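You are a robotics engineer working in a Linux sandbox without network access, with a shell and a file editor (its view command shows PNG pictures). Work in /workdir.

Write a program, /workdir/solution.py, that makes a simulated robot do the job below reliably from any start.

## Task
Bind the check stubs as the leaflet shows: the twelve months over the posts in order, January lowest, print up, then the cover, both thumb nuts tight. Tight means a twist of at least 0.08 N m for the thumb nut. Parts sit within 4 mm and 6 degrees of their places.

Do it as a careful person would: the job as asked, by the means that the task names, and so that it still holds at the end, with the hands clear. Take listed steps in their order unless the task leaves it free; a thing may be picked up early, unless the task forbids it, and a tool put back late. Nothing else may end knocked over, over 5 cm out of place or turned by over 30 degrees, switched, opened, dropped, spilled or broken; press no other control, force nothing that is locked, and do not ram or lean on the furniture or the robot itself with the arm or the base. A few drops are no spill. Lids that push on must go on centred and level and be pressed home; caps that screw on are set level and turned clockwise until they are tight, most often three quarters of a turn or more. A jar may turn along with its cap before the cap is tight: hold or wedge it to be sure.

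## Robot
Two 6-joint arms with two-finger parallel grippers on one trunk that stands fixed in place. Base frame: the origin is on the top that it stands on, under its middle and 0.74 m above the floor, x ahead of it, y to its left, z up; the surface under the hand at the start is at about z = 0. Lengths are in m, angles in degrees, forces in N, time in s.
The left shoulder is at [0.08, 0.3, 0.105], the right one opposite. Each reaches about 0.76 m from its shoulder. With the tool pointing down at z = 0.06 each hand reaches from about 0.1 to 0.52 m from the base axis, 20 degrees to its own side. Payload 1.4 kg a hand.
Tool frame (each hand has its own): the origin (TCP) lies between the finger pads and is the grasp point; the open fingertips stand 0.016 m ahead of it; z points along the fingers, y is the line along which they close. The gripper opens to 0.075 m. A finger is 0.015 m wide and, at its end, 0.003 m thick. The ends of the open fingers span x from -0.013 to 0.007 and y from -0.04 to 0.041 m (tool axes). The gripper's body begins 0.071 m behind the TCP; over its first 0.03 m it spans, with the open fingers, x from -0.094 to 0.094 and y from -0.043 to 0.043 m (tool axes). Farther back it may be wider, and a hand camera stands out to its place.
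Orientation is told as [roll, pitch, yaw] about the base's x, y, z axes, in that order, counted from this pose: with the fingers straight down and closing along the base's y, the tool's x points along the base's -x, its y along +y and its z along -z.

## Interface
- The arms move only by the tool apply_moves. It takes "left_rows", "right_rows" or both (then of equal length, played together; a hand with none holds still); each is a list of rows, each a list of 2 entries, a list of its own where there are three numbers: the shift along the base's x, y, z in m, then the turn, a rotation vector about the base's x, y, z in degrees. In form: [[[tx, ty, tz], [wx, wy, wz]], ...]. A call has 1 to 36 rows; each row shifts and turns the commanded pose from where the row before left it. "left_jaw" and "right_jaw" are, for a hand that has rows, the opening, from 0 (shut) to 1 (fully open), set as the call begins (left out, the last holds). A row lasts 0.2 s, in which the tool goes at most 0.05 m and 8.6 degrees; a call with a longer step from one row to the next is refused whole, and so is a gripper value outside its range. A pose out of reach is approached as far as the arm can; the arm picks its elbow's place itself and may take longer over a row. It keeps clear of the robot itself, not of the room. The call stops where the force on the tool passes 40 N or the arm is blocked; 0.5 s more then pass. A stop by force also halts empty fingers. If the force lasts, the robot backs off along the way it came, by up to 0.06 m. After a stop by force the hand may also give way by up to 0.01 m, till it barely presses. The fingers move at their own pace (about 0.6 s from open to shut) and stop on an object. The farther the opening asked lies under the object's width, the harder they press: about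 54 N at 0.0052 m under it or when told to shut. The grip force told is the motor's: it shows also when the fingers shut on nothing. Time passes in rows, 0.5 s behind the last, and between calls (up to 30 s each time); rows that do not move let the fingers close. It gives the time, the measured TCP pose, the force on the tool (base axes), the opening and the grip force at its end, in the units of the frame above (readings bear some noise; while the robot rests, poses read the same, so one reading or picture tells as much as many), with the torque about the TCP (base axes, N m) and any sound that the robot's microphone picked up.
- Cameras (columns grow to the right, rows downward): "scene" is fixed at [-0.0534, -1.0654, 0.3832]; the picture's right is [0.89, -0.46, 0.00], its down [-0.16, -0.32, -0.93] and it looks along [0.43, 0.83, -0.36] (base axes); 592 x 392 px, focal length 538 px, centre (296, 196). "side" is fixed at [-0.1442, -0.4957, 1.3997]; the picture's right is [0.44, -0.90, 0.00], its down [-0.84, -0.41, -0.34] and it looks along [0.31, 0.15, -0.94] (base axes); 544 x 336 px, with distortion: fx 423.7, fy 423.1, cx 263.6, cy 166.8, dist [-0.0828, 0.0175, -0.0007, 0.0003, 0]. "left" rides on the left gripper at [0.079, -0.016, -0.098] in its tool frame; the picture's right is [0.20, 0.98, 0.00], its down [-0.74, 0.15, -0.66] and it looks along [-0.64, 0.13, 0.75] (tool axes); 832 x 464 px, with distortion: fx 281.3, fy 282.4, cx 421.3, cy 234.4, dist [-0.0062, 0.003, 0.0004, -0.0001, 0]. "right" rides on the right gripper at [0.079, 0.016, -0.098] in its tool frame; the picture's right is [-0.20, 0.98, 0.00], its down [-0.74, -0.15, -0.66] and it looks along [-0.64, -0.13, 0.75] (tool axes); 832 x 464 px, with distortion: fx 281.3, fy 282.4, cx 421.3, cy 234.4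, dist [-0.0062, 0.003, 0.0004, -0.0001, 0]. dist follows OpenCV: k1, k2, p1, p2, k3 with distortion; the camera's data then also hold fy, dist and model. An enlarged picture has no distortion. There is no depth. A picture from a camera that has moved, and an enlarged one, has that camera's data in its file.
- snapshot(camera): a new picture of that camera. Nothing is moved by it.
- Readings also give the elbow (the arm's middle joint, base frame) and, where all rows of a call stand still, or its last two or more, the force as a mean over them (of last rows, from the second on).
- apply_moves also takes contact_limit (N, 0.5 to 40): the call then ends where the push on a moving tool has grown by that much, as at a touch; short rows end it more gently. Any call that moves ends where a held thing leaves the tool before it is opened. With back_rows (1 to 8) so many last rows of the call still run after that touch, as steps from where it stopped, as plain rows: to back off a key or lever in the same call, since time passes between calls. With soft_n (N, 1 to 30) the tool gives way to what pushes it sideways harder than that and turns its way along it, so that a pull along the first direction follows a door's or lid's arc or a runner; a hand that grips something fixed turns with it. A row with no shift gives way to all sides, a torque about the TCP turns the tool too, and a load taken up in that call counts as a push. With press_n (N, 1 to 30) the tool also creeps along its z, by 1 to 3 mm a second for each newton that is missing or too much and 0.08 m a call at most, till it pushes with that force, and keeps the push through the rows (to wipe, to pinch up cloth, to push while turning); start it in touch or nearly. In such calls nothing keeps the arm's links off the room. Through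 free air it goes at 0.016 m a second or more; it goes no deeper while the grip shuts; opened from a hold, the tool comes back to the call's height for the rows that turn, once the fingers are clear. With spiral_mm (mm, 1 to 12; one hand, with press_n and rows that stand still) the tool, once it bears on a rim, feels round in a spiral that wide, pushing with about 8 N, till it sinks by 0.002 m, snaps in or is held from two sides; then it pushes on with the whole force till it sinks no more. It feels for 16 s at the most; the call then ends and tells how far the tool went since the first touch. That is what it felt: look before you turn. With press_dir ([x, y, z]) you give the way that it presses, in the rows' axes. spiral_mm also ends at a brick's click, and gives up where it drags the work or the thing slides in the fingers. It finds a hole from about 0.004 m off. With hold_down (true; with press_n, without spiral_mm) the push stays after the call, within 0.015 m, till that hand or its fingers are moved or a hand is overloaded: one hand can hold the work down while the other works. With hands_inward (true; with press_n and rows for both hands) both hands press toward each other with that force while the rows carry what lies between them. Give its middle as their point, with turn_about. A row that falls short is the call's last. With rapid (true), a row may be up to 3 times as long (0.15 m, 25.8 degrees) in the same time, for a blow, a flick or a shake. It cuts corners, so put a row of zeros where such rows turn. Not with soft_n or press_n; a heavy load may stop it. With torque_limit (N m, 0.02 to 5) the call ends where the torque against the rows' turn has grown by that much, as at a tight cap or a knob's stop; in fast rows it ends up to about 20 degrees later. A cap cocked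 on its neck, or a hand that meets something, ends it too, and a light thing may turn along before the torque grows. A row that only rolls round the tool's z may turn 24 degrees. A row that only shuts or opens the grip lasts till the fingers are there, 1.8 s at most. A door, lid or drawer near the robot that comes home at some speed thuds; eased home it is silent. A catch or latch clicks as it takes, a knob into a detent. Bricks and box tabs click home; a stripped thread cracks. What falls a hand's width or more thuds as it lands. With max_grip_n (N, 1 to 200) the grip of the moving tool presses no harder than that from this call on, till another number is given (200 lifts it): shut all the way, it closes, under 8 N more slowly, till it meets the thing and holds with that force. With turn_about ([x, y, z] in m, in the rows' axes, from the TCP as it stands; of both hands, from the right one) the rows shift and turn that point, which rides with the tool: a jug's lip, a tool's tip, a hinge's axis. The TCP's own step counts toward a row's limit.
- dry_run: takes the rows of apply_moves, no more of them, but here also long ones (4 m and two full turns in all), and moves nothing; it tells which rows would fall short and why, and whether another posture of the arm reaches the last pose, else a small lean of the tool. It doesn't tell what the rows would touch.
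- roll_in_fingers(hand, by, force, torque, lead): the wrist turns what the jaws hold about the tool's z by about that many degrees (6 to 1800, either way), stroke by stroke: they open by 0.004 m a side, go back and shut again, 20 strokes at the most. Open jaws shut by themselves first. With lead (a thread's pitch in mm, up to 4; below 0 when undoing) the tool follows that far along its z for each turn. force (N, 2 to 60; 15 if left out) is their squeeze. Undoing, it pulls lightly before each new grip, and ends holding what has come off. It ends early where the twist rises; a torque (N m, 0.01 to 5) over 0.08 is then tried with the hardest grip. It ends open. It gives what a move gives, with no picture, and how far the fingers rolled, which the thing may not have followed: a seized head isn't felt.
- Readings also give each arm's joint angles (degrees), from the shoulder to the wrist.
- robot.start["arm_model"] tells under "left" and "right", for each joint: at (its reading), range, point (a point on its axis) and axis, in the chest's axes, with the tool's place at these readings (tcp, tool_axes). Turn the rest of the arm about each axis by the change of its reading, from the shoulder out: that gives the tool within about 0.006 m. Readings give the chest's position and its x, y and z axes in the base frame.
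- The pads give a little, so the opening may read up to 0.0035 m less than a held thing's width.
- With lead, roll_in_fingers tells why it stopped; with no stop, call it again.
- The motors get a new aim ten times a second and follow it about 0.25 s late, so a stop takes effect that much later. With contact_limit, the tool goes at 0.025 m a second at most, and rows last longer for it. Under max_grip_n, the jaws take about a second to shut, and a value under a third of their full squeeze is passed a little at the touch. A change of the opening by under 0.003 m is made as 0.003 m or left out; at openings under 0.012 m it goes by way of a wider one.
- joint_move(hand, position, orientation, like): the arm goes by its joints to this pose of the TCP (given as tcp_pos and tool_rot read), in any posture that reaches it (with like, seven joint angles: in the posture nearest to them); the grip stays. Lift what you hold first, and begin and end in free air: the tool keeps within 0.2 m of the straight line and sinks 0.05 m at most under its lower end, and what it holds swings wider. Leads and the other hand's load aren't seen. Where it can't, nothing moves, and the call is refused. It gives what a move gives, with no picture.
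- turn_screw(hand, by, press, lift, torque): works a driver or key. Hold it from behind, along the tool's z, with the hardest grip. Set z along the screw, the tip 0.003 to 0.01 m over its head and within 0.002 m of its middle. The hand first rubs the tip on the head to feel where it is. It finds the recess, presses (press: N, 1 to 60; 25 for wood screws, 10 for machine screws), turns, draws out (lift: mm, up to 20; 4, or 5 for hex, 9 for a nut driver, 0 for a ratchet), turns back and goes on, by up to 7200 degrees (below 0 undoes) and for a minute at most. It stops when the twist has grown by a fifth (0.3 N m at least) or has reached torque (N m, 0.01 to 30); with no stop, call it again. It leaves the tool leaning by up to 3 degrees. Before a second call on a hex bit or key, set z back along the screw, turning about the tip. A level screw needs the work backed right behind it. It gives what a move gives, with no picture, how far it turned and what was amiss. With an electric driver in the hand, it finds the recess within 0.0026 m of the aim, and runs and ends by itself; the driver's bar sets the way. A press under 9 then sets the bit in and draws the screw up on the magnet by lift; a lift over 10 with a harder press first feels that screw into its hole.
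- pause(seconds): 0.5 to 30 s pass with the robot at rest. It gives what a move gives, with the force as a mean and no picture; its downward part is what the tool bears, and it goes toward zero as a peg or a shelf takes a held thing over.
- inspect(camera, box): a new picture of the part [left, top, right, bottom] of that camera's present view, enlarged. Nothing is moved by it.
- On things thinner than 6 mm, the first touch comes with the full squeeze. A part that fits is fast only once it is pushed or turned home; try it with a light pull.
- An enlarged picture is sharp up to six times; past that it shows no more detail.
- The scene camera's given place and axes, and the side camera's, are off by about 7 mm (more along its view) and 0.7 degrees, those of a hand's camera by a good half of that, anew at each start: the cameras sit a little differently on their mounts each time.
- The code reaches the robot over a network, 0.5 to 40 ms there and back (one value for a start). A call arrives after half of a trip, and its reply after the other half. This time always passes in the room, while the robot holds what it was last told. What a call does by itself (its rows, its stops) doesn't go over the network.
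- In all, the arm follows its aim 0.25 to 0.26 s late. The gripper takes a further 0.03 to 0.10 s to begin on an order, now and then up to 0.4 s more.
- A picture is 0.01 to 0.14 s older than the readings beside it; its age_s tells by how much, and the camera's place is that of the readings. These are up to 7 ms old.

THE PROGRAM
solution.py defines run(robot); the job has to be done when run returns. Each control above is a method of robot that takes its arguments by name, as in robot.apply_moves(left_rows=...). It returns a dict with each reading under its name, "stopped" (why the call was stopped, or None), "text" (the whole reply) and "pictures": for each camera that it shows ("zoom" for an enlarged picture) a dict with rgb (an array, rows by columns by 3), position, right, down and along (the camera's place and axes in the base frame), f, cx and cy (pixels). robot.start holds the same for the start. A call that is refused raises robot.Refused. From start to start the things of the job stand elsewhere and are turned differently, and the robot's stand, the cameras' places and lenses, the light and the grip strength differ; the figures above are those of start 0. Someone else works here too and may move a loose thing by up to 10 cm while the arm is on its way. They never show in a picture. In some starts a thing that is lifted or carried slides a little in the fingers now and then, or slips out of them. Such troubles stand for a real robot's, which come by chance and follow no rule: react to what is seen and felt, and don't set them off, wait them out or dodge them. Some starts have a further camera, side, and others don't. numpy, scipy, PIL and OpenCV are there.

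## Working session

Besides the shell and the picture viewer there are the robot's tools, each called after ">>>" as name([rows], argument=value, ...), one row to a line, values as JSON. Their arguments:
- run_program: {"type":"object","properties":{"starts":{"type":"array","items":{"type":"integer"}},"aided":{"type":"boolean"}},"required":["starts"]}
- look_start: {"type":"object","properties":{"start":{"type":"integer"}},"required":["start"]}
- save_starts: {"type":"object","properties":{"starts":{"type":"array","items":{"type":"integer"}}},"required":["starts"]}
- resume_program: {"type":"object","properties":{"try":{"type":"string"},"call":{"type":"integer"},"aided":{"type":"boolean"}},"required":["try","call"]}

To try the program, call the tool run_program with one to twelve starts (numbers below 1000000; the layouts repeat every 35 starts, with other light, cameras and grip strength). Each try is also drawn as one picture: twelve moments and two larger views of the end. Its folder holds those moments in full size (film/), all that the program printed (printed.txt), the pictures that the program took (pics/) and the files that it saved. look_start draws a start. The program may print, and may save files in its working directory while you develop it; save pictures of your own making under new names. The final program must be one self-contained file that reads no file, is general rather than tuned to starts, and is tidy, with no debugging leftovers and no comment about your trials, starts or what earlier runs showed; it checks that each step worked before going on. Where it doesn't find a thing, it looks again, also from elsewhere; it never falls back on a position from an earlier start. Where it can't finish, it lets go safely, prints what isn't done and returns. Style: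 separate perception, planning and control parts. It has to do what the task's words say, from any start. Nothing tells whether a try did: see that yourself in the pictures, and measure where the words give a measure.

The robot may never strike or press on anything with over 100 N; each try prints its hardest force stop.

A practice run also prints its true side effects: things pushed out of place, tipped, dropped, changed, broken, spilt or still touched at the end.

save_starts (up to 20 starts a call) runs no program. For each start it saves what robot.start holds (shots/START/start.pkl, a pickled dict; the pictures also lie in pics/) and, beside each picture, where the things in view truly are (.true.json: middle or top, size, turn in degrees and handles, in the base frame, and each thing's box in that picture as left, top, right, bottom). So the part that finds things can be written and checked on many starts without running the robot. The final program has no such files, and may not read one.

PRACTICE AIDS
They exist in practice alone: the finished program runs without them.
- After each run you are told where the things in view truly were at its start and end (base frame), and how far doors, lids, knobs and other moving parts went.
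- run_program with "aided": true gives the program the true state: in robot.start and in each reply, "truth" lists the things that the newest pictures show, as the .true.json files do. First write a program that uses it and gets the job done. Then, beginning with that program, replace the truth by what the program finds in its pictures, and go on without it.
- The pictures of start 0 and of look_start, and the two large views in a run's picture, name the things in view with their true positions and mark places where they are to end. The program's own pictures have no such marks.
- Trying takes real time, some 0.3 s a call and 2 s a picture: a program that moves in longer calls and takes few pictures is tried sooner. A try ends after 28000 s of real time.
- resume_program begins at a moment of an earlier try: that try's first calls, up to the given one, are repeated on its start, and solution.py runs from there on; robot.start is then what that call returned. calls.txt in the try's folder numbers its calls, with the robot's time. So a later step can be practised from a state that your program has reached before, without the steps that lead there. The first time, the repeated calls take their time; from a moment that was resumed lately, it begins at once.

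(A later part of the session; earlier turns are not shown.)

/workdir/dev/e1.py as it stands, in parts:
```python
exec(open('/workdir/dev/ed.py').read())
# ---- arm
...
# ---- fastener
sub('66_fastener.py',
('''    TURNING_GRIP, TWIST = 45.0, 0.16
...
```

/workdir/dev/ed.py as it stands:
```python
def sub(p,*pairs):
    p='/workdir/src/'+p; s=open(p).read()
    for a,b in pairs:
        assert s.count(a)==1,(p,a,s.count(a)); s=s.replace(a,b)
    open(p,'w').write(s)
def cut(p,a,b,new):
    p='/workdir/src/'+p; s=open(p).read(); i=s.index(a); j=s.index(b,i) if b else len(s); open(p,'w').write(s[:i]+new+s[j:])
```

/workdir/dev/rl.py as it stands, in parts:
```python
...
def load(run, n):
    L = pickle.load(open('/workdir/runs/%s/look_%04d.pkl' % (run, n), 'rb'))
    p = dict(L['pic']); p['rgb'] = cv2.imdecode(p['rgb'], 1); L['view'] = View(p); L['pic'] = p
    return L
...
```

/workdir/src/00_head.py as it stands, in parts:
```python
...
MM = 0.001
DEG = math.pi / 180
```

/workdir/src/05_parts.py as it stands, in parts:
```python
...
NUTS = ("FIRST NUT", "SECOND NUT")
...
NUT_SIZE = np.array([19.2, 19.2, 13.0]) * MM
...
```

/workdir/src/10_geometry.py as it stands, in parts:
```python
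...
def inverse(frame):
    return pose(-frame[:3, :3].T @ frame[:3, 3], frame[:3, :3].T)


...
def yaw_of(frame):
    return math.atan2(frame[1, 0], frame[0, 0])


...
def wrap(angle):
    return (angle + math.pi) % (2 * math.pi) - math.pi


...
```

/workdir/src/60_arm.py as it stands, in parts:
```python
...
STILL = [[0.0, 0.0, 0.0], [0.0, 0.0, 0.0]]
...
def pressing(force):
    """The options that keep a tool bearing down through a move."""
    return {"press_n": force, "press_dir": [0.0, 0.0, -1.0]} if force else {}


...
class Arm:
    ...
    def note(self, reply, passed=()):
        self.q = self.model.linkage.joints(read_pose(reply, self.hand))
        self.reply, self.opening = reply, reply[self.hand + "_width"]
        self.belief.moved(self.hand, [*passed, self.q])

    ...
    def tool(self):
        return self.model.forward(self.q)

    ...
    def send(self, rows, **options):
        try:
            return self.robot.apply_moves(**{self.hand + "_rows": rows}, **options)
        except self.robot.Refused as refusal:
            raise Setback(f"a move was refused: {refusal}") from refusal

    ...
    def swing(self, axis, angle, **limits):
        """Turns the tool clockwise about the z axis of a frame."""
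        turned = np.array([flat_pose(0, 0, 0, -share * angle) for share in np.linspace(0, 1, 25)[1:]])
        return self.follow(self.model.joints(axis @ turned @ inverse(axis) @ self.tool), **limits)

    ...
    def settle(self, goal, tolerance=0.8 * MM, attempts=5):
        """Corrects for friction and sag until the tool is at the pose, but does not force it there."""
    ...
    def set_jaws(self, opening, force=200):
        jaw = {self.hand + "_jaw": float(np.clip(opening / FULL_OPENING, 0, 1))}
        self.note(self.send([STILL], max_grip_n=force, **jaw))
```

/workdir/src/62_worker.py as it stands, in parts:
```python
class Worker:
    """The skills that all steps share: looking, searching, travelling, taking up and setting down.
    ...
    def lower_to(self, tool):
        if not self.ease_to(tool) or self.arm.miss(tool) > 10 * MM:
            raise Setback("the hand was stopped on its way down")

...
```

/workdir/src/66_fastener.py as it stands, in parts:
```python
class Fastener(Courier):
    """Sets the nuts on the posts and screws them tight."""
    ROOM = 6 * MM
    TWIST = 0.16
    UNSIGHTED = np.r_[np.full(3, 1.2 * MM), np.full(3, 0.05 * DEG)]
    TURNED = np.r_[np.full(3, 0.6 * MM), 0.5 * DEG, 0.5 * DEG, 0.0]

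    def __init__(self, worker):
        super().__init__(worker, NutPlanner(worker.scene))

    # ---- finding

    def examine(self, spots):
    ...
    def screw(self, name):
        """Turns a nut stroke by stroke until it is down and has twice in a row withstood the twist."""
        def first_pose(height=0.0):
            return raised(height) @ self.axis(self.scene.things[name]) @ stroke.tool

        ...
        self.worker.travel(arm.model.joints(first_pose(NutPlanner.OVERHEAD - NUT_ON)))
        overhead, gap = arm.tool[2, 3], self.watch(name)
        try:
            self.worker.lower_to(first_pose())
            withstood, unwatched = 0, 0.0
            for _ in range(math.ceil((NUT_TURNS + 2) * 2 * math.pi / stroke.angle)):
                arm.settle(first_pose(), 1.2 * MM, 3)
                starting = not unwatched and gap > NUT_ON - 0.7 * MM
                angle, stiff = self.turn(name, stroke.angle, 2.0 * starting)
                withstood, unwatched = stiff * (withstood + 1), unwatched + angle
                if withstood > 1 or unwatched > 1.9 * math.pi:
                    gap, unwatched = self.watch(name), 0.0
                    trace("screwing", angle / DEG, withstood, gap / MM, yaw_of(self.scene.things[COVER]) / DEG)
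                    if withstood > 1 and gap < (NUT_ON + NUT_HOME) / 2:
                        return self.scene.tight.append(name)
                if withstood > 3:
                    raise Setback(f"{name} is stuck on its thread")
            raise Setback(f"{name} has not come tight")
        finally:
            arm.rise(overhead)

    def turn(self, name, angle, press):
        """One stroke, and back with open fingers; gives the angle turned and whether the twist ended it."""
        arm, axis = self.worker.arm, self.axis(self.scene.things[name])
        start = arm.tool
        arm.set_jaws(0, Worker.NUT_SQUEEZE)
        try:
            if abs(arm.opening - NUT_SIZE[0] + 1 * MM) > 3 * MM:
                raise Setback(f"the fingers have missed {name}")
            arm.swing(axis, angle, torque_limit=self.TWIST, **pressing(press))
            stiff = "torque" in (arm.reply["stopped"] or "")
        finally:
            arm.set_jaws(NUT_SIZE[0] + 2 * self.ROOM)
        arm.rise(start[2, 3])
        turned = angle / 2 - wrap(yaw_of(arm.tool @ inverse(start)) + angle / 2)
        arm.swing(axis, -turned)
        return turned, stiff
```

View /workdir/pics/ends034.png

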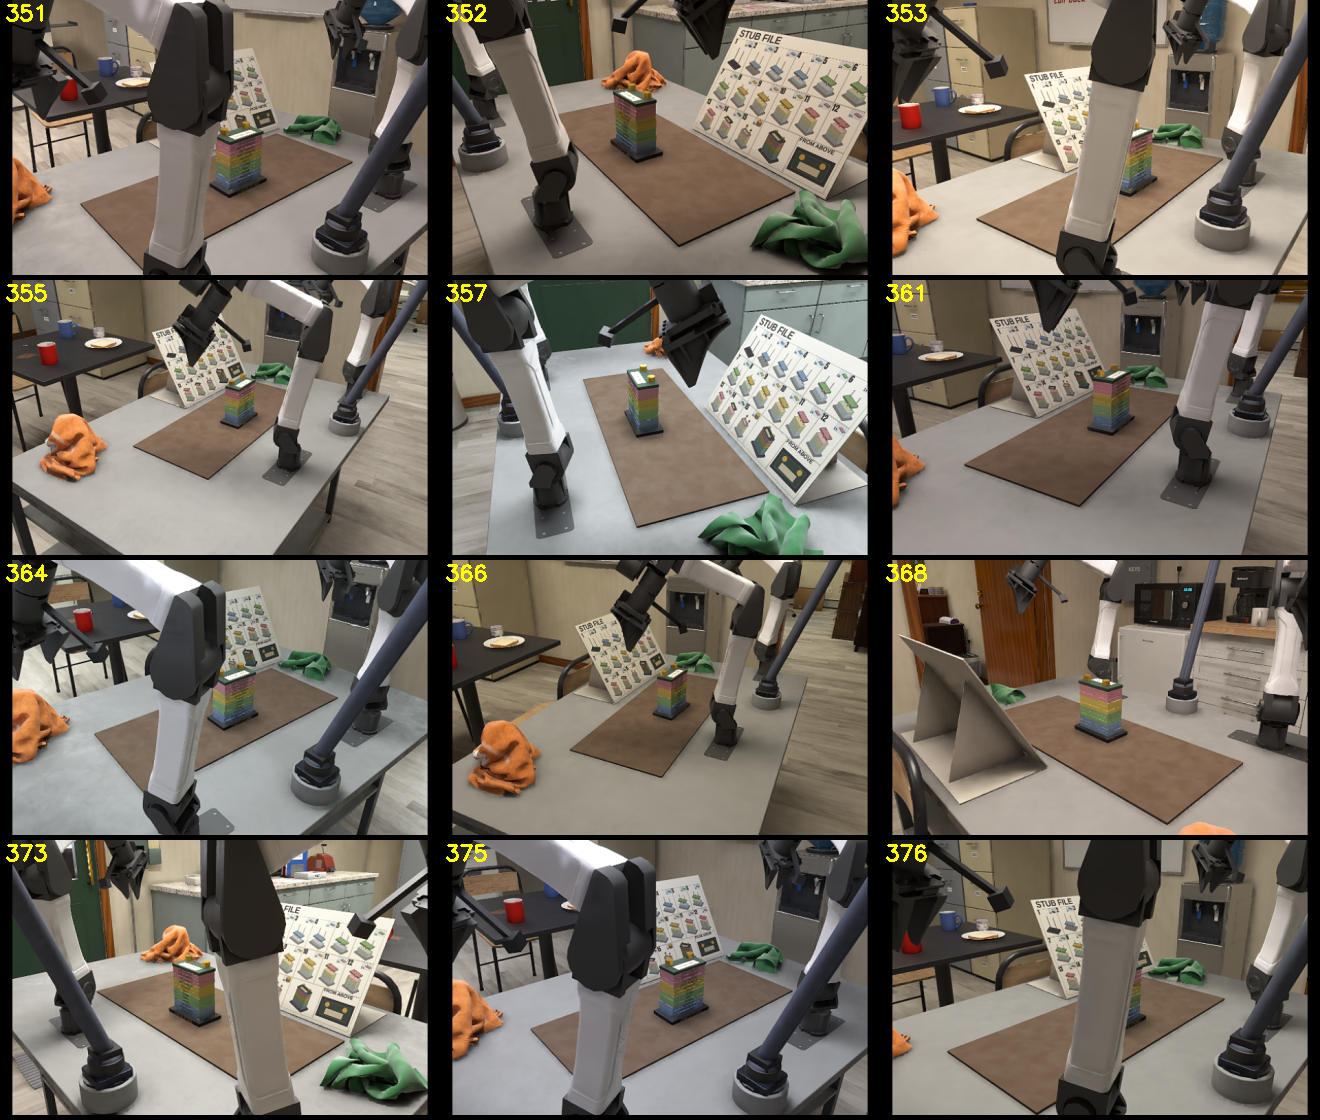

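```bash
cd /workdir && cat src/60_arm.py | sed -n 1,125p; grep -n "NUT" src/05_parts.py; sed -n '758,768p' runs/032_start262/calls.txt; cat build.py; python3 - <<'E'
import pickle
for n in (750,771):
    t=pickle.load(open('/workdir/runs/032_start262/look_%04d.pkl'%n,'rb'))['truth']
    print(n,[x for x in t if 'nut' in str(x).lower()][:2])
E
```

```text
# ================================================================ control

ROW_SHIFT, ROW_TURN, ROWS_PER_CALL = 40 * MM, 7.5 * DEG, 36
STILL = [[0.0, 0.0, 0.0], [0.0, 0.0, 0.0]]


class Setback(Exception):
    """A step has not worked out."""


def pressing(force):
    """The options that keep a tool bearing down through a move."""
    return {"press_n": force, "press_dir": [0.0, 0.0, -1.0]} if force else {}


def rows_between(poses):
    shifts = np.diff(poses[:, :3, 3], axis=0)
    spins = rotation_vector(poses[1:, :3, :3] @ np.swapaxes(poses[:-1, :3, :3], 1, 2))
    return np.stack([shifts, spins / DEG], 1)


def subdivided(path):
    return np.vstack([np.linspace(a, b, 12, endpoint=False) for a, b in zip(path, path[1:])] + [path[-1]])


class Arm:
    """Moves one arm. Paths are arrays of joint readings; poses are true poses, as far as they are known."""
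    LEASH = 15 * MM

    def __init__(self, robot, hand, belief):
        self.robot, self.hand, self.belief = robot, hand, belief
        self.model = belief.models[hand]
        self.note(robot.start)

    def note(self, reply, passed=()):
        self.q = self.model.linkage.joints(read_pose(reply, self.hand))
        self.reply, self.opening = reply, reply[self.hand + "_width"]
        self.belief.moved(self.hand, [*passed, self.q])

    @property
    def tool(self):
        return self.model.forward(self.q)

    @property
    def camera(self):
        return self.tool @ self.model.mount

    def send(self, rows, **options):
        try:
            return self.robot.apply_moves(**{self.hand + "_rows": rows}, **options)
        except self.robot.Refused as refusal:
            raise Setback(f"a move was refused: {refusal}") from refusal

    def paced(self, path, pace):
        """The path cut into rows, with a gentle beginning and end."""
        fine = subdivided(path)
        sizes = np.linalg.norm(rows_between(self.model.linkage.forward(fine)), axis=2) / [ROW_SHIFT, ROW_TURN / DEG]
        marks = np.r_[0, np.cumsum(np.maximum(sizes.max(1), np.abs(np.diff(fine, axis=0)).max(1) / (10 * DEG)))]
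        for count in itertools.count(1):
            speeds = np.minimum(1, 0.4 * np.minimum(np.arange(count), np.arange(count)[::-1]) + 0.3)
            if pace * speeds.sum() >= marks[-1]:
                break
        wanted = np.r_[0, np.cumsum(speeds)] / speeds.sum() * marks[-1]
        return np.column_stack([np.interp(wanted, marks, joint) for joint in fine.T])

    def follow(self, path, pace=1.0, **limits):
        """Goes from where the arm is through the postures of the path; tells whether nothing stopped it."""
        if np.isnan(path).any():
            return False
        path = self.paced(np.array([self.q, *path]), pace)
        rows = rows_between(self.model.linkage.forward(path)).tolist()
        for first in range(0, len(rows), ROWS_PER_CALL):
            reply = self.send(rows[first:first + ROWS_PER_CALL], **limits)
            cut_short = reply["stopped"] or "out of reach" in reply["text"]
            self.note(reply, () if cut_short else path[first + 1:first + ROWS_PER_CALL][:-3])
            if "would meet" in reply["text"]:
                self.model.refused.append(self.q)
            if cut_short:
                return False
        return True

    def turn_back(self, path):
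        """Goes back to the beginning of a path on which the arm has been stopped."""
        fine = subdivided(path)
        passed = np.linalg.norm(fine - self.q, axis=1).argmin()
        if passed:
            self.follow(fine[passed - 1::-1])

    def line(self, goal, pace=0.5, **limits):
        """Takes the tool straight to a pose."""
        return self.follow(self.model.joints(between(self.tool, goal))[1:], pace, **limits)

    def rise(self, height, spare=2 * MM):
        """Lifts the tool to a height. That may take several goes, as pressing leaves the arm's aim far below it."""
        for _ in range(4):
            if self.tool[2, 3] < height - spare:
                self.line(raised(height - self.tool[2, 3]) @ self.tool)

    def swing(self, axis, angle, **limits):
        """Turns the tool clockwise about the z axis of a frame."""
        turned = np.array([flat_pose(0, 0, 0, -share * angle) for share in np.linspace(0, 1, 25)[1:]])
        return self.follow(self.model.joints(axis @ turned @ inverse(axis) @ self.tool), **limits)

    def press(self, force):
        """Lets the tool sink until it bears down with that force."""
        self.note(self.send([STILL] * 10, **pressing(force)))

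    def miss(self, goal):
        """How far the tool is from a pose; a turn counts by what it does at a leaf's holes."""
        step = difference(self.tool, goal)
        return norm(step[:3]) + norm(step[3:]) * 35 * MM

    def settle(self, goal, tolerance=0.8 * MM, attempts=5):
        """Corrects for friction and sag until the tool is at the pose, but does not force it there."""
        corrected = 0.0
        for _ in range(attempts):
            corrected += math.dist(self.tool[:3, 3], goal[:3, 3])
            if self.miss(goal) < tolerance or corrected > self.LEASH:
                break
            self.line(goal)
        return self.miss(goal) < tolerance

    def set_jaws(self, opening, force=200):
        jaw = {self.hand + "_jaw": float(np.clip(opening / FULL_OPENING, 0, 1))}
        self.note(self.send([STILL], max_grip_n=force, **jaw))
7:NUTS = ("FIRST NUT", "SECOND NUT")
8:TIPS = {"FIRST NUT": "FIRST TIP", "SECOND NUT": "SECOND TIP"}
14:NUT_SIZE = np.array([19.2, 19.2, 13.0]) * MM
15:NUT_TEETH, TOOTH_DEPTH, BORE_RADIUS = 24, 0.6 * MM, 2.9 * MM
22:NUT_ON, NUT_HOME, NUT_TURNS = 7 * MM, 2 * MM, 6
31:    if name in NUTS:
32:        return NUT_SIZE
758 1109.8 s apply_moves
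759 1114.6 s apply_moves
760 1115.3 s apply_moves
761 1119.6 s apply_moves
762 1120.8 s apply_moves
763 1124.9 s apply_moves
764 1125.8 s apply_moves
765 1127.9 s apply_moves
766 1129.1 s apply_moves
767 1130.1 s apply_moves
768 1131.0 s apply_moves
"""build.py [final | dev [RUN CALL] [experiment.py]]"""
import glob, re, sys
parts = [open(f).read().strip('\n') for f in sorted(glob.glob('/workdir/src/*.py'))]
text = '\n\n\n'.join(parts) + '\n'
args = sys.argv[1:]
if args[0] == 'final':
    text = ''.join(line for line in text.splitlines(True) if not re.match(r'\s*(if .*: )?trace\(', line))
    assert 'trace(' not in text
else:
    extra = [a for a in args[1:] if a.endswith('.py')]; rest = [a for a in args[1:] if not a.endswith('.py')]
    text += '\nRESUME = %r\n' % ((rest[0], int(rest[1])) if rest else None,) + open('/workdir/dev/devrun.py').read() + ''.join(open(e).read() for e in extra)
compile(text, 'solution.py', 'exec')
open('/workdir/solution.py', 'w').write(text)
print(len(text.splitlines()), 'lines')
750 [{'name': 'thumb nut', 'centre': [0.293, 0.235, 0.154], 'size': [0.019, 0.019, 0.013], 'yaw': 146.0, 'tilt': 0, 'foot_top_z': [0.147, 0.16]}, {'name': 'thumb nut', 'centre': [0.287, 0.165, 0.154], 'size': [0.019, 0.019, 0.013], 'yaw': -132.0, 'tilt': 0, 'foot_top_z': [0.148, 0.161]}]
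771 [{'name': 'thumb nut', 'centre': [0.293, 0.235, 0.154], 'size': [0.019, 0.019, 0.013], 'yaw': 146.0, 'tilt': 0, 'foot_top_z': [0.147, 0.16]}, {'name': 'thumb nut', 'centre': [0.287, 0.165, 0.154], 'size': [0.019, 0.019, 0.013], 'yaw': -48.0, 'tilt': 0, 'foot_top_z': [0.147, 0.16]}]
```

```bash
cd /workdir && cat > dev/exp_twist.py <<'E'

def EXPERIMENT(job):
    w, f = job.worker, job.fastener
    arm = w.arm = w.arms['left']
    axis = f.axis(job.scene.things[NUTS[1]])
    def show(tag):
        r = arm.robot.snapshot(camera='left')
        t = r.get('truth') or []
        print(tag, 'nuts', [(x['yaw'], x['foot_top_z'][0]) for x in t if x['name'] == 'thumb nut'],
              'file', [x['yaw'] for x in t if x['name'] == 'stub file'], 'tool %.1f' % (yaw_of(arm.tool) / DEG),
              'Tz', arm.reply['left_torque'][2], (arm.reply['stopped'] or '')[:60])
    show('begin')
    for limit in (0.16, 0.16, 0.08, 0.16, 0.24, 0.32):
        arm.set_jaws(0, Worker.NUT_SQUEEZE)
        start = arm.tool
        arm.swing(axis, 90 * DEG, torque_limit=limit)
        show('limit %.2f' % limit)
        arm.set_jaws(NUT_SIZE[0] + 12 * MM)
        arm.swing(axis, wrap(yaw_of(arm.tool @ inverse(start))))
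        show('   open')
E
python3 build.py dev 032_start262 654 dev/exp_twist.py
```

```text
2995 lines
```

>>> resume_program(try="032_start262", call=762, aided=true)

```text
start 262: the program ran to its end; ended at 1158 s after 37 calls; force stops 0; side effects: none; picture: runs/035_start262/film.png
truly, at the start (base frame, m): stub file middle [0.276, 0.202, 0.081], turned -95.0 degrees; january stub pad middle [0.3, -0.078, 0.011], turned -88.0 degrees; february stub pad middle [0.027, 0.128, 0.005], turned -19.0 degrees; march stub pad middle [0.395, 0.058, 0.011], turned -90.0 degrees; april stub pad middle [0.3, 0.352, 0.011], turned -86.0 degrees; may stub pad middle [0.192, 0.519, 0.011], turned -40.0 degrees; june stub pad middle [0.453, 0.356, 0.01], turned -26.0 degrees; july stub pad middle [0.124, -0.076, 0.009], turned -23.0 degrees; august stub pad middle [0.395, -0.078, 0.011], turned -90.0 degrees; september stub pad middle [0.3, 0.058, 0.011], turned -86.0 degrees; october stub pad middle [0.193, 0.327, 0.011], turned -13.0 degrees; november stub pad middle [0.395, 0.488, 0.011], turned -88.0 degrees; december stub pad middle [0.3, 0.488, 0.011], turned -93.0 degrees; stub file cover middle [0.395, 0.205, 0.01], turned -92.0 degrees; thumb nut middle [0.144, 0.262, 0.007], turned -39.0 degrees; thumb nut middle [0.186, 0.207, 0.013], turned 155.0 degrees
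truly, at the end (base frame, m): stub file middle [0.276, 0.202, 0.081], turned -95.0 degrees; january stub pad middle [0.277, 0.202, 0.023], turned -96.0 degrees; february stub pad middle [0.275, 0.201, 0.033], turned -95.0 degrees; march stub pad middle [0.276, 0.201, 0.043], turned -95.0 degrees; april stub pad middle [0.276, 0.202, 0.053], turned -95.0 degrees; may stub pad middle [0.276, 0.202, 0.063], turned -96.0 degrees; june stub pad middle [0.275, 0.201, 0.072], turned -95.0 degrees; july stub pad middle [0.276, 0.201, 0.082], turned -95.0 degrees; august stub pad middle [0.275, 0.201, 0.092], turned -96.0 degrees; september stub pad middle [0.275, 0.201, 0.102], turned -95.0 degrees; october stub pad middle [0.275, 0.201, 0.112], turned -95.0 degrees; november stub pad middle [0.275, 0.202, 0.122], turned -95.0 degrees; december stub pad middle [0.276, 0.201, 0.132], turned -96.0 degrees; stub file cover middle [0.276, 0.201, 0.141], turned -95.0 degrees; thumb nut middle [0.293, 0.235, 0.154], turned 146.0 degrees; thumb nut middle [0.287, 0.165, 0.154], turned -51.0 degrees
begin nuts [(146.0, 0.147), (-13.0, 0.147)] file [-95.0] tool -154.8 Tz -0.04 
limit 0.16 nuts [(146.0, 0.147), (-50.0, 0.147)] file [-95.0] tool 159.6 Tz -0.06 stopped in row 8 (left hand): the torque grew by the amount 
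   open nuts [(146.0, 0.147), (-50.0, 0.147)] file [-95.0] tool -154.7 Tz -0.02 
limit 0.16 nuts [(146.0, 0.147), (-49.0, 0.147)] file [-95.0] tool -156.9 Tz -0.07 stopped in row 3 (left hand): the torque grew by the amount 
   open nuts [(146.0, 0.147), (-49.0, 0.147)] file [-95.0] tool -154.7 Tz -0.04 
limit 0.08 nuts [(146.0, 0.147), (-49.0, 0.147)] file [-95.0] tool -155.6 Tz -0.08 stopped in row 3 (left hand): the torque grew by the amount 
   open nuts [(146.0, 0.147), (-49.0, 0.147)] file [-95.0] tool -154.5 Tz -0.03 
limit 0.16 nuts [(146.0, 0.147), (-48.0, 0.147)] file [-95.0] tool -158.2 Tz -0.06 stopped in row 3 (left hand): the torque grew by the amount 
   open nuts [(146.0, 0.147), (-48.0, 0.147)] file [-95.0] tool -154.7 Tz -0.01 
limit 0.24 nuts [(146.0, 0.147), (-50.0, 0.147)] file [-95.0] tool -174.1 Tz -0.11 stopped in row 5 (left hand): the torque grew by the amount 
   open nuts [(146.0, 0.147), (-50.0, 0.147)] file [-95.0] tool -154.8 Tz -0.04 
limit 0.32 nuts [(146.0, 0.147), (-51.0, 0.147)] file [-95.0] tool 116.3 Tz 0.13 
   open nuts [(146.0, 0.147), (-51.0, 0.147)] file [-95.0] tool -155.8 Tz -0.02 
calls 691 real 2159 s stack 13
```

```bash
cd /workdir && cat > dev/exp_twist.py <<'E'

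def EXPERIMENT(job):
    w, f = job.worker, job.fastener
    arm = w.arm = w.arms['left']
    axis = f.axis(job.scene.things[NUTS[1]])
    home = arm.tool
    def nut():
        t = arm.reply.get('truth') or []
        return [x['yaw'] for x in t if x['name'] == 'thumb nut'][-1:]
    def rel(): return wrap(yaw_of(arm.tool @ inverse(home))) / DEG
    def item(): return '%.1f/%s/%.2f' % (rel(), nut() and int(nut()[0]), arm.reply['left_torque'][2])
    def steps(tag, n, by):
        out = []
        for _ in range(n):
            arm.swing(axis, by * DEG)
            arm.note(arm.send([STILL] * 3)); out.append(item())
        print(tag, ' '.join(out))
    def back():
        arm.set_jaws(NUT_SIZE[0] + 12 * MM); a = item()
        arm.swing(axis, rel() * DEG); arm.set_jaws(0, Worker.NUT_SQUEEZE); print('  opened', a, 'regripped', item())
    def stroke():
        arm.swing(axis, 90 * DEG, torque_limit=0.16); print('  stroke', item(), bool(arm.reply['stopped']))
    arm.robot.snapshot(camera='left')
    arm.swing(axis, 24 * DEG)
    steps('A fwd', 16, 1.5)
    steps('A rev', 24, -1.5)
    back(); stroke(); back()
    steps('B rev', 14, -1.5)
    back(); stroke(); back(); stroke(); back()
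    steps('C rev', 14, -1.5)
    arm.set_jaws(NUT_SIZE[0] + 12 * MM)
E
python3 build.py dev 032_start262 654 dev/exp_twist.py
```

```text
3006 lines
```

>>> resume_program(try="032_start262", call=762, aided=true)

```text
start 262: the program ran to its end; ended at 1275 s after 157 calls; force stops 0; side effects: none; picture: runs/036_start262/film.png
truly, at the start (base frame, m): stub file middle [0.276, 0.202, 0.081], turned -95.0 degrees; january stub pad middle [0.3, -0.078, 0.011], turned -88.0 degrees; february stub pad middle [0.027, 0.128, 0.005], turned -19.0 degrees; march stub pad middle [0.395, 0.058, 0.011], turned -90.0 degrees; april stub pad middle [0.3, 0.352, 0.011], turned -86.0 degrees; may stub pad middle [0.192, 0.519, 0.011], turned -40.0 degrees; june stub pad middle [0.453, 0.356, 0.01], turned -26.0 degrees; july stub pad middle [0.124, -0.076, 0.009], turned -23.0 degrees; august stub pad middle [0.395, -0.078, 0.011], turned -90.0 degrees; september stub pad middle [0.3, 0.058, 0.011], turned -86.0 degrees; october stub pad middle [0.193, 0.327, 0.011], turned -13.0 degrees; november stub pad middle [0.395, 0.488, 0.011], turned -88.0 degrees; december stub pad middle [0.3, 0.488, 0.011], turned -93.0 degrees; stub file cover middle [0.395, 0.205, 0.01], turned -92.0 degrees; thumb nut middle [0.144, 0.262, 0.007], turned -39.0 degrees; thumb nut middle [0.186, 0.207, 0.013], turned 155.0 degrees
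truly, at the end (base frame, m): stub file middle [0.276, 0.201, 0.081], turned -95.0 degrees; january stub pad middle [0.277, 0.202, 0.023], turned -95.0 degrees; february stub pad middle [0.275, 0.201, 0.033], turned -95.0 degrees; march stub pad middle [0.276, 0.201, 0.043], turned -95.0 degrees; april stub pad middle [0.276, 0.202, 0.053], turned -95.0 degrees; may stub pad middle [0.276, 0.202, 0.063], turned -95.0 degrees; june stub pad middle [0.275, 0.201, 0.072], turned -95.0 degrees; july stub pad middle [0.276, 0.201, 0.082], turned -95.0 degrees; august stub pad middle [0.275, 0.201, 0.092], turned -95.0 degrees; september stub pad middle [0.275, 0.201, 0.102], turned -95.0 degrees; october stub pad middle [0.275, 0.2, 0.112], turned -94.0 degrees; november stub pad middle [0.275, 0.202, 0.122], turned -95.0 degrees; december stub pad middle [0.276, 0.201, 0.132], turned -96.0 degrees; stub file cover middle [0.276, 0.201, 0.141], turned -95.0 degrees; thumb nut middle [0.293, 0.235, 0.154], turned 146.0 degrees; thumb nut middle [0.287, 0.165, 0.154], turned -29.0 degrees
A fwd -24.8/-36/0.06 -26.1/-37/0.06 -27.8/-37/0.07 -29.1/-38/0.06 -30.7/-39/0.07 -32.2/-40/0.19 -33.8/-42/0.06 -35.3/-43/0.12 -36.5/-43/0.08 -38.1/-45/0.13 -39.4/-46/0.15 -41.1/-47/0.14 -42.3/-49/0.12 -43.9/-50/0.13 -45.5/-51/0.19 -46.4/-51/0.16
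A rev -46.3/-51/0.04 -45.8/-51/-0.04 -44.7/-50/-0.11 -43.2/-48/-0.11 -41.7/-47/-0.09 -39.9/-46/-0.08 -38.5/-44/-0.12 -37.4/-43/-0.15 -35.7/-42/-0.11 -33.8/-40/-0.11 -32.4/-39/-0.08 -31.0/-37/-0.06 -29.4/-36/-0.10 -27.8/-34/-0.05 -26.8/-33/-0.05 -24.6/-31/-0.08 -23.2/-30/-0.05 -21.7/-28/-0.06 -19.9/-26/-0.06 -18.7/-25/-0.06 -16.7/-23/-0.09 -15.7/-22/-0.03 -13.8/-20/0.00 -12.2/-19/-0.02
  opened -12.3/-19/0.01 regripped 0.5/-19/-0.03
  stroke -46.1/-47/-0.06 True
  opened -45.7/-47/0.01 regripped -0.1/-47/-0.01
B rev 0.9/-47/-0.06 2.0/-46/-0.07 3.5/-45/-0.12 5.1/-44/-0.05 6.7/-42/-0.06 8.6/-41/-0.09 10.0/-40/-0.09 11.5/-38/-0.06 13.0/-37/-0.06 14.3/-36/-0.03 15.9/-34/-0.09 17.6/-33/-0.02 18.9/-32/-0.06 20.6/-30/-0.02
  opened 20.6/-30/-0.04 regripped 1.0/-30/0.01
  stroke -20.0/-50/-0.06 True
  opened -20.1/-50/0.00 regripped -0.1/-50/-0.01
  stroke -1.5/-47/-0.11 True
  opened -1.3/-47/-0.03 regripped 0.1/-47/0.07
C rev 0.9/-47/-0.06 2.2/-46/-0.09 4.1/-44/-0.13 5.0/-43/-0.04 6.9/-42/-0.09 8.2/-40/-0.08 10.0/-39/-0.08 11.6/-38/-0.09 13.0/-36/-0.07 14.5/-35/-0.08 16.4/-33/-0.05 17.5/-32/-0.02 19.4/-31/-0.04 21.0/-29/-0.04
calls 811 real 804 s stack 13
```

```bash
cd /workdir && cat > dev/exp_twist.py <<'E'

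def EXPERIMENT(job):
    w, f = job.worker, job.fastener
    arm = w.arm = w.arms['left']
    axis = f.axis(job.scene.things[NUTS[1]])
    home = arm.tool
    def nut():
        t = arm.reply.get('truth') or []
        return [x['yaw'] for x in t if x['name'] == 'thumb nut'][-1]
    def rel(): return wrap(yaw_of(arm.tool @ inverse(home))) / DEG
    def item(): return '%.1f/%d/%.2f' % (rel(), nut(), arm.reply['left_torque'][2])
    def slow(n, by, **k):
        arm.note(arm.send([[[0, 0, 0], [0, 0, -by]]] * n, turn_about=(axis[:3, 3] - arm.tool[:3, 3]).tolist(), **k))
    arm.robot.snapshot(camera='left')
    arm.set_jaws(0, 200); print('grip', arm.reply['left_grasp_force'])
    shown = False
    for limit in (0.03, 0.05, 0.08, 0.10, 0.13, 0.16, 0.2, 0.25, 0.3, 0.4):
        for _ in range(2):
            slow(6, (nut() + 22) / 6)
        slow(4, 1.5)
        a = item()
        slow(36, 1.0, torque_limit=limit)
        print('limit', limit, 'from', a, 'to', item(), (arm.reply['stopped'] or '')[:18])
        if arm.reply['stopped'] and not shown: shown = True; print(arm.reply['text'][:700])
    arm.set_jaws(NUT_SIZE[0] + 12 * MM)
E
python3 build.py dev 032_start262 654 dev/exp_twist.py
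```

```text
3000 lines
```

>>> resume_program(try="032_start262", call=762, aided=true)

```text
start 262: the program ran to its end; ended at 1265 s after 43 calls; force stops 0; side effects: none; picture: runs/037_start262/film.png
truly, at the start (base frame, m): stub file middle [0.276, 0.202, 0.081], turned -95.0 degrees; january stub pad middle [0.3, -0.078, 0.011], turned -88.0 degrees; february stub pad middle [0.027, 0.128, 0.005], turned -19.0 degrees; march stub pad middle [0.395, 0.058, 0.011], turned -90.0 degrees; april stub pad middle [0.3, 0.352, 0.011], turned -86.0 degrees; may stub pad middle [0.192, 0.519, 0.011], turned -40.0 degrees; june stub pad middle [0.453, 0.356, 0.01], turned -26.0 degrees; july stub pad middle [0.124, -0.076, 0.009], turned -23.0 degrees; august stub pad middle [0.395, -0.078, 0.011], turned -90.0 degrees; september stub pad middle [0.3, 0.058, 0.011], turned -86.0 degrees; october stub pad middle [0.193, 0.327, 0.011], turned -13.0 degrees; november stub pad middle [0.395, 0.488, 0.011], turned -88.0 degrees; december stub pad middle [0.3, 0.488, 0.011], turned -93.0 degrees; stub file cover middle [0.395, 0.205, 0.01], turned -92.0 degrees; thumb nut middle [0.144, 0.262, 0.007], turned -39.0 degrees; thumb nut middle [0.186, 0.207, 0.013], turned 155.0 degrees
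truly, at the end (base frame, m): stub file middle [0.276, 0.202, 0.081], turned -96.0 degrees; january stub pad middle [0.277, 0.203, 0.023], turned -96.0 degrees; february stub pad middle [0.275, 0.202, 0.033], turned -96.0 degrees; march stub pad middle [0.276, 0.202, 0.043], turned -96.0 degrees; april stub pad middle [0.276, 0.203, 0.053], turned -96.0 degrees; may stub pad middle [0.276, 0.203, 0.063], turned -96.0 degrees; june stub pad middle [0.275, 0.202, 0.072], turned -96.0 degrees; july stub pad middle [0.277, 0.202, 0.082], turned -96.0 degrees; august stub pad middle [0.275, 0.201, 0.092], turned -96.0 degrees; september stub pad middle [0.275, 0.202, 0.102], turned -96.0 degrees; october stub pad middle [0.275, 0.201, 0.112], turned -95.0 degrees; november stub pad middle [0.275, 0.202, 0.122], turned -96.0 degrees; december stub pad middle [0.276, 0.202, 0.132], turned -96.0 degrees; stub file cover middle [0.276, 0.202, 0.141], turned -96.0 degrees; thumb nut middle [0.293, 0.235, 0.154], turned 145.0 degrees; thumb nut middle [0.286, 0.166, 0.154], turned -51.0 degrees
grip 41.4
limit 0.03 from -14.9/-27/0.06 to -22.8/-34/-0.05 stopped in row 9 (
clock: 1130.6
left_tcp_pos: [0.2865, 0.167, 0.168]
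left_tool_rot: [0.3, -15.9, 4.1]
left_wrist_force: [0.8, -0.3, 0.4]
left_torque: [0.04, 0.05, -0.05]
left_width: 0.0178
left_grasp_force: 40.4
left_joint angles: [31.0, -5.3, 0.0, 99.0, 73.3, 99.3, 34.0]
left_elbow: [0.056, 0.302, 0.368]
right_tcp_pos: [0.3072, -0.4156, 0.2982]
right_tool_rot: [-0.2, -35.2, -25.1]
right_wrist_force: [-1.1, 0.3, -0.2]
right_torque: [0.01, -0.03, -0.02]
right_width: 0.0651
right_grasp_force: 0.1
right_joint angles: [-24.9, -10.6, 0.0, 76.3, 79.0, 90.3, 0.2]
right_elbow: [0.0339, -0.2879, 0.365]
left joints allow a turn about the tool's z of: [160.0, -80.0]
chest position: [0.0, -0.0, 0.105]
chest axes: [[1.0, 
limit 0.05 from -16.5/-27/0.00 to -28.3/-37/-0.01 stopped in row 13 
limit 0.08 from -17.7/-26/0.08 to -45.7/-50/0.03 stopped in row 30 
limit 0.1 from -22.3/-27/0.06 to -47.7/-51/0.00 stopped in row 27 
limit 0.13 from -24.1/-27/0.06 to -49.1/-50/-0.09 stopped in row 27 
limit 0.16 from -25.9/-27/0.06 to -61.0/-51/0.13 
limit 0.2 from -36.6/-26/0.02 to -64.9/-51/0.00 stopped in row 31 
limit 0.25 from -38.8/-27/0.09 to -73.6/-51/0.20 
limit 0.3 from -37.8/-27/0.04 to -72.7/-51/0.23 
limit 0.4 from -37.7/-27/0.06 to -72.5/-51/0.26 
calls 697 real 995 s stack 13
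```

```bash
cd /workdir && cp -r src bak/src_h && python3 - <<'E'
exec(open('/workdir/dev/ed.py').read())
sub('66_fastener.py',
("    TWIST = 0.16\n", "    TWIST, LAST_STROKE = 0.16, 25 * DEG\n"),
("""                angle, stiff = self.turn(name, stroke.angle, 2.0 * starting)
""", """                angle, stiff = self.turn(name, stroke.angle, torque_limit=self.TWIST, **pressing(2.0 * starting))
"""),
("""                        return self.scene.tight.append(name)
""", """                        return self.finish(name, first_pose())
"""),
('''    def turn(self, name, angle, press):
''', '''    def finish(self, name, tool):
        """A stop on torque turns a nut back a little, so a last stroke has none: the fingers open while they twist."""
        self.worker.arm.settle(tool, 1.2 * MM, 3)
        self.turn(name, self.LAST_STROKE, pace=0.3)
        self.scene.tight.append(name)

    def turn(self, name, angle, **options):
'''),
("""            arm.swing(axis, angle, torque_limit=self.TWIST, **pressing(press))
""", """            arm.swing(axis, angle, **options)
"""))
E
cat > dev/exp_twist.py <<'E'

def EXPERIMENT(job):
    w, f = job.worker, job.fastener
    arm = w.arm = w.arms['left']
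    name = NUTS[1]
    def nut():
        t = arm.reply.get('truth') or []
        return [x['yaw'] for x in t if x['name'] in ('thumb nut', 'stub file')]
    send = arm.send
    def spy(rows, **k):
        r = send(rows, **k)
        if log: print('   ', len(rows), [a for a in k if a != 'max_grip_n'], [x['yaw'] for x in r.get('truth', []) if x['name'] == 'thumb nut'][-1:], r['left_torque'][2], bool(r['stopped']))
        return r
    log = False; arm.send = spy
    arm.robot.snapshot(camera='left')
    arm.set_jaws(NUT_SIZE[0] + 12 * MM)
    home = arm.tool
    for k, back in enumerate((0, 33, 38, 43, 48, 20)):
        if back:
            w.lower_to(home); arm.settle(home)
            axis = f.axis(job.scene.things[name])
            arm.swing(axis, back * DEG); arm.set_jaws(0, 45); arm.swing(axis, -back * DEG); arm.set_jaws(NUT_SIZE[0] + 12 * MM)
        before = nut()
        finish = f.finish
        def watched(*a):
            print('  before finish', nut()); finish(*a); print('  after finish', nut())
        f.finish = watched
        f.screw(name); f.finish = finish
        print(k, before, '->', nut())
E
python3 build.py dev 032_start262 654 dev/exp_twist.py
```

```text
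3010 lines
```

>>> resume_program(try="032_start262", call=762, aided=true)

```text
start 262: the program ran to its end; ended at 1325 s after 177 calls; force stops 0; side effects: none; picture: runs/038_start262/film.png
truly, at the start (base frame, m): stub file middle [0.276, 0.202, 0.081], turned -95.0 degrees; january stub pad middle [0.3, -0.078, 0.011], turned -88.0 degrees; february stub pad middle [0.027, 0.128, 0.005], turned -19.0 degrees; march stub pad middle [0.395, 0.058, 0.011], turned -90.0 degrees; april stub pad middle [0.3, 0.352, 0.011], turned -86.0 degrees; may stub pad middle [0.192, 0.519, 0.011], turned -40.0 degrees; june stub pad middle [0.453, 0.356, 0.01], turned -26.0 degrees; july stub pad middle [0.124, -0.076, 0.009], turned -23.0 degrees; august stub pad middle [0.395, -0.078, 0.011], turned -90.0 degrees; september stub pad middle [0.3, 0.058, 0.011], turned -86.0 degrees; october stub pad middle [0.193, 0.327, 0.011], turned -13.0 degrees; november stub pad middle [0.395, 0.488, 0.011], turned -88.0 degrees; december stub pad middle [0.3, 0.488, 0.011], turned -93.0 degrees; stub file cover middle [0.395, 0.205, 0.01], turned -92.0 degrees; thumb nut middle [0.144, 0.262, 0.007], turned -39.0 degrees; thumb nut middle [0.186, 0.207, 0.013], turned 155.0 degrees
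truly, at the end (base frame, m): stub file middle [0.276, 0.202, 0.081], turned -95.0 degrees; january stub pad middle [0.277, 0.202, 0.023], turned -96.0 degrees; february stub pad middle [0.275, 0.201, 0.033], turned -95.0 degrees; march stub pad middle [0.276, 0.201, 0.043], turned -95.0 degrees; april stub pad middle [0.276, 0.202, 0.053], turned -96.0 degrees; may stub pad middle [0.276, 0.202, 0.063], turned -96.0 degrees; june stub pad middle [0.275, 0.202, 0.072], turned -95.0 degrees; july stub pad middle [0.276, 0.201, 0.082], turned -95.0 degrees; august stub pad middle [0.275, 0.201, 0.092], turned -96.0 degrees; september stub pad middle [0.275, 0.201, 0.102], turned -95.0 degrees; october stub pad middle [0.275, 0.201, 0.112], turned -95.0 degrees; november stub pad middle [0.275, 0.202, 0.122], turned -95.0 degrees; december stub pad middle [0.276, 0.201, 0.132], turned -96.0 degrees; stub file cover middle [0.276, 0.202, 0.141], turned -96.0 degrees; thumb nut middle [0.293, 0.235, 0.154], turned 146.0 degrees; thumb nut middle [0.286, 0.165, 0.154], turned -51.0 degrees
  before finish [-95.0, 146.0, -49.0]
  after finish [-95.0, 146.0, -50.0]
0 [-95.0, 146.0, -13.0] -> [-95.0, 146.0, -50.0]
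  before finish [-95.0, 146.0, -49.0]
  after finish [-95.0, 146.0, -51.0]
1 [-95.0, 146.0, -18.0] -> [-95.0, 146.0, -51.0]
  before finish [-95.0, 146.0, -48.0]
  after finish [-95.0, 146.0, -51.0]
2 [-95.0, 146.0, -13.0] -> [-95.0, 146.0, -51.0]
  before finish [-95.0, 146.0, -48.0]
  after finish [-95.0, 146.0, -51.0]
3 [-95.0, 146.0, -8.0] -> [-95.0, 146.0, -51.0]
  before finish [-95.0, 146.0, -48.0]
  after finish [-95.0, 146.0, -51.0]
4 [-95.0, 146.0, -4.0] -> [-95.0, 146.0, -51.0]
  before finish [-95.0, 146.0, -49.0]
  after finish [-95.0, 146.0, -51.0]
5 [-95.0, 146.0, -33.0] -> [-95.0, 146.0, -51.0]
calls 831 real 810 s stack 13
```

```bash
cd /workdir && cat dev/mockall.sh; timeout 560 bash dev/mockall.sh 2>&1 | tail -12 | cut -c1-160; python3 build.py final; python3 dev/lint.py | tail -3; awk 'length>120' solution.py | wc -l; grep -c "trace\|truth\|pickle" solution.py; cp solution.py bak/final_039.py; diff bak/final_033.py solution.py
```

```text
cd /workdir/dev; (python3 mock.py $(seq 0 2 34) > a.txt &  python3 mock.py $(seq 1 2 33) > b.txt; wait); sort -n a.txt b.txt > all.txt; python3 - <<'F'
import re
for l in open('/workdir/dev/all.txt'):
    p=l.strip().split(' | '); print(' '.join(p[0].split()[:2]),'re',l.count('>'),'maxc',max(map(float,re.findall(r' c([\d.]+|inf)',l))),'fall',max(map(int,re.findall(r' f(\d+)',l))),[x for x in p if 'NO' in x.replace('NOV','') or x.count('>')>1 or 'EARLY' in x or 'SLID' in x])
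F
23 9s re 0 maxc 1.8 fall 55 []
24 9s re 0 maxc 3.5 fall 68 []
25 11s re 1 maxc 2.9 fall 60 []
26 12s re 2 maxc 0.9 fall 60 []
27 11s re 1 maxc 1.0 fall 55 []
28 11s re 1 maxc 0.7 fall 55 []
29 15s re 3 maxc 1.1 fall 60 ['MAY SLID> r-1 a-20 u4 c0.8 f24', 'JUL SLID> r-1 a-20 u4 c0.0 f1']
30 11s re 1 maxc 1.7 fall 55 []
31 10s re 1 maxc 1.0 fall 62 []
32 11s re 1 maxc 1.9 fall 74 []
33 12s re 2 maxc 1.9 fall 74 []
34 13s re 3 maxc 1.9 fall 74 []
2909 lines
unused local heights sight_posts
unused globals ['run']
stored only set()
0
0
2632c2632
<     TWIST = 0.16
---
>     TWIST, LAST_STROKE = 0.16, 25 * DEG
2785c2785
<                 angle, stiff = self.turn(name, stroke.angle, 2.0 * starting)
---
>                 angle, stiff = self.turn(name, stroke.angle, torque_limit=self.TWIST, **pressing(2.0 * starting))
2790c2790
<                         return self.scene.tight.append(name)
---
>                         return self.finish(name, first_pose())
2797c2797,2803
<     def turn(self, name, angle, press):
---
>     def finish(self, name, tool):
>         """A stop on torque turns a nut back a little, so a last stroke has none: the fingers open while they twist."""
>         self.worker.arm.settle(tool, 1.2 * MM, 3)
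>         self.turn(name, self.LAST_STROKE, pace=0.3)
>         self.scene.tight.append(name)
> 
>     def turn(self, name, angle, **options):
2805c2811
<             arm.swing(axis, angle, torque_limit=self.TWIST, **pressing(press))
---
>             arm.swing(axis, angle, **options)
```

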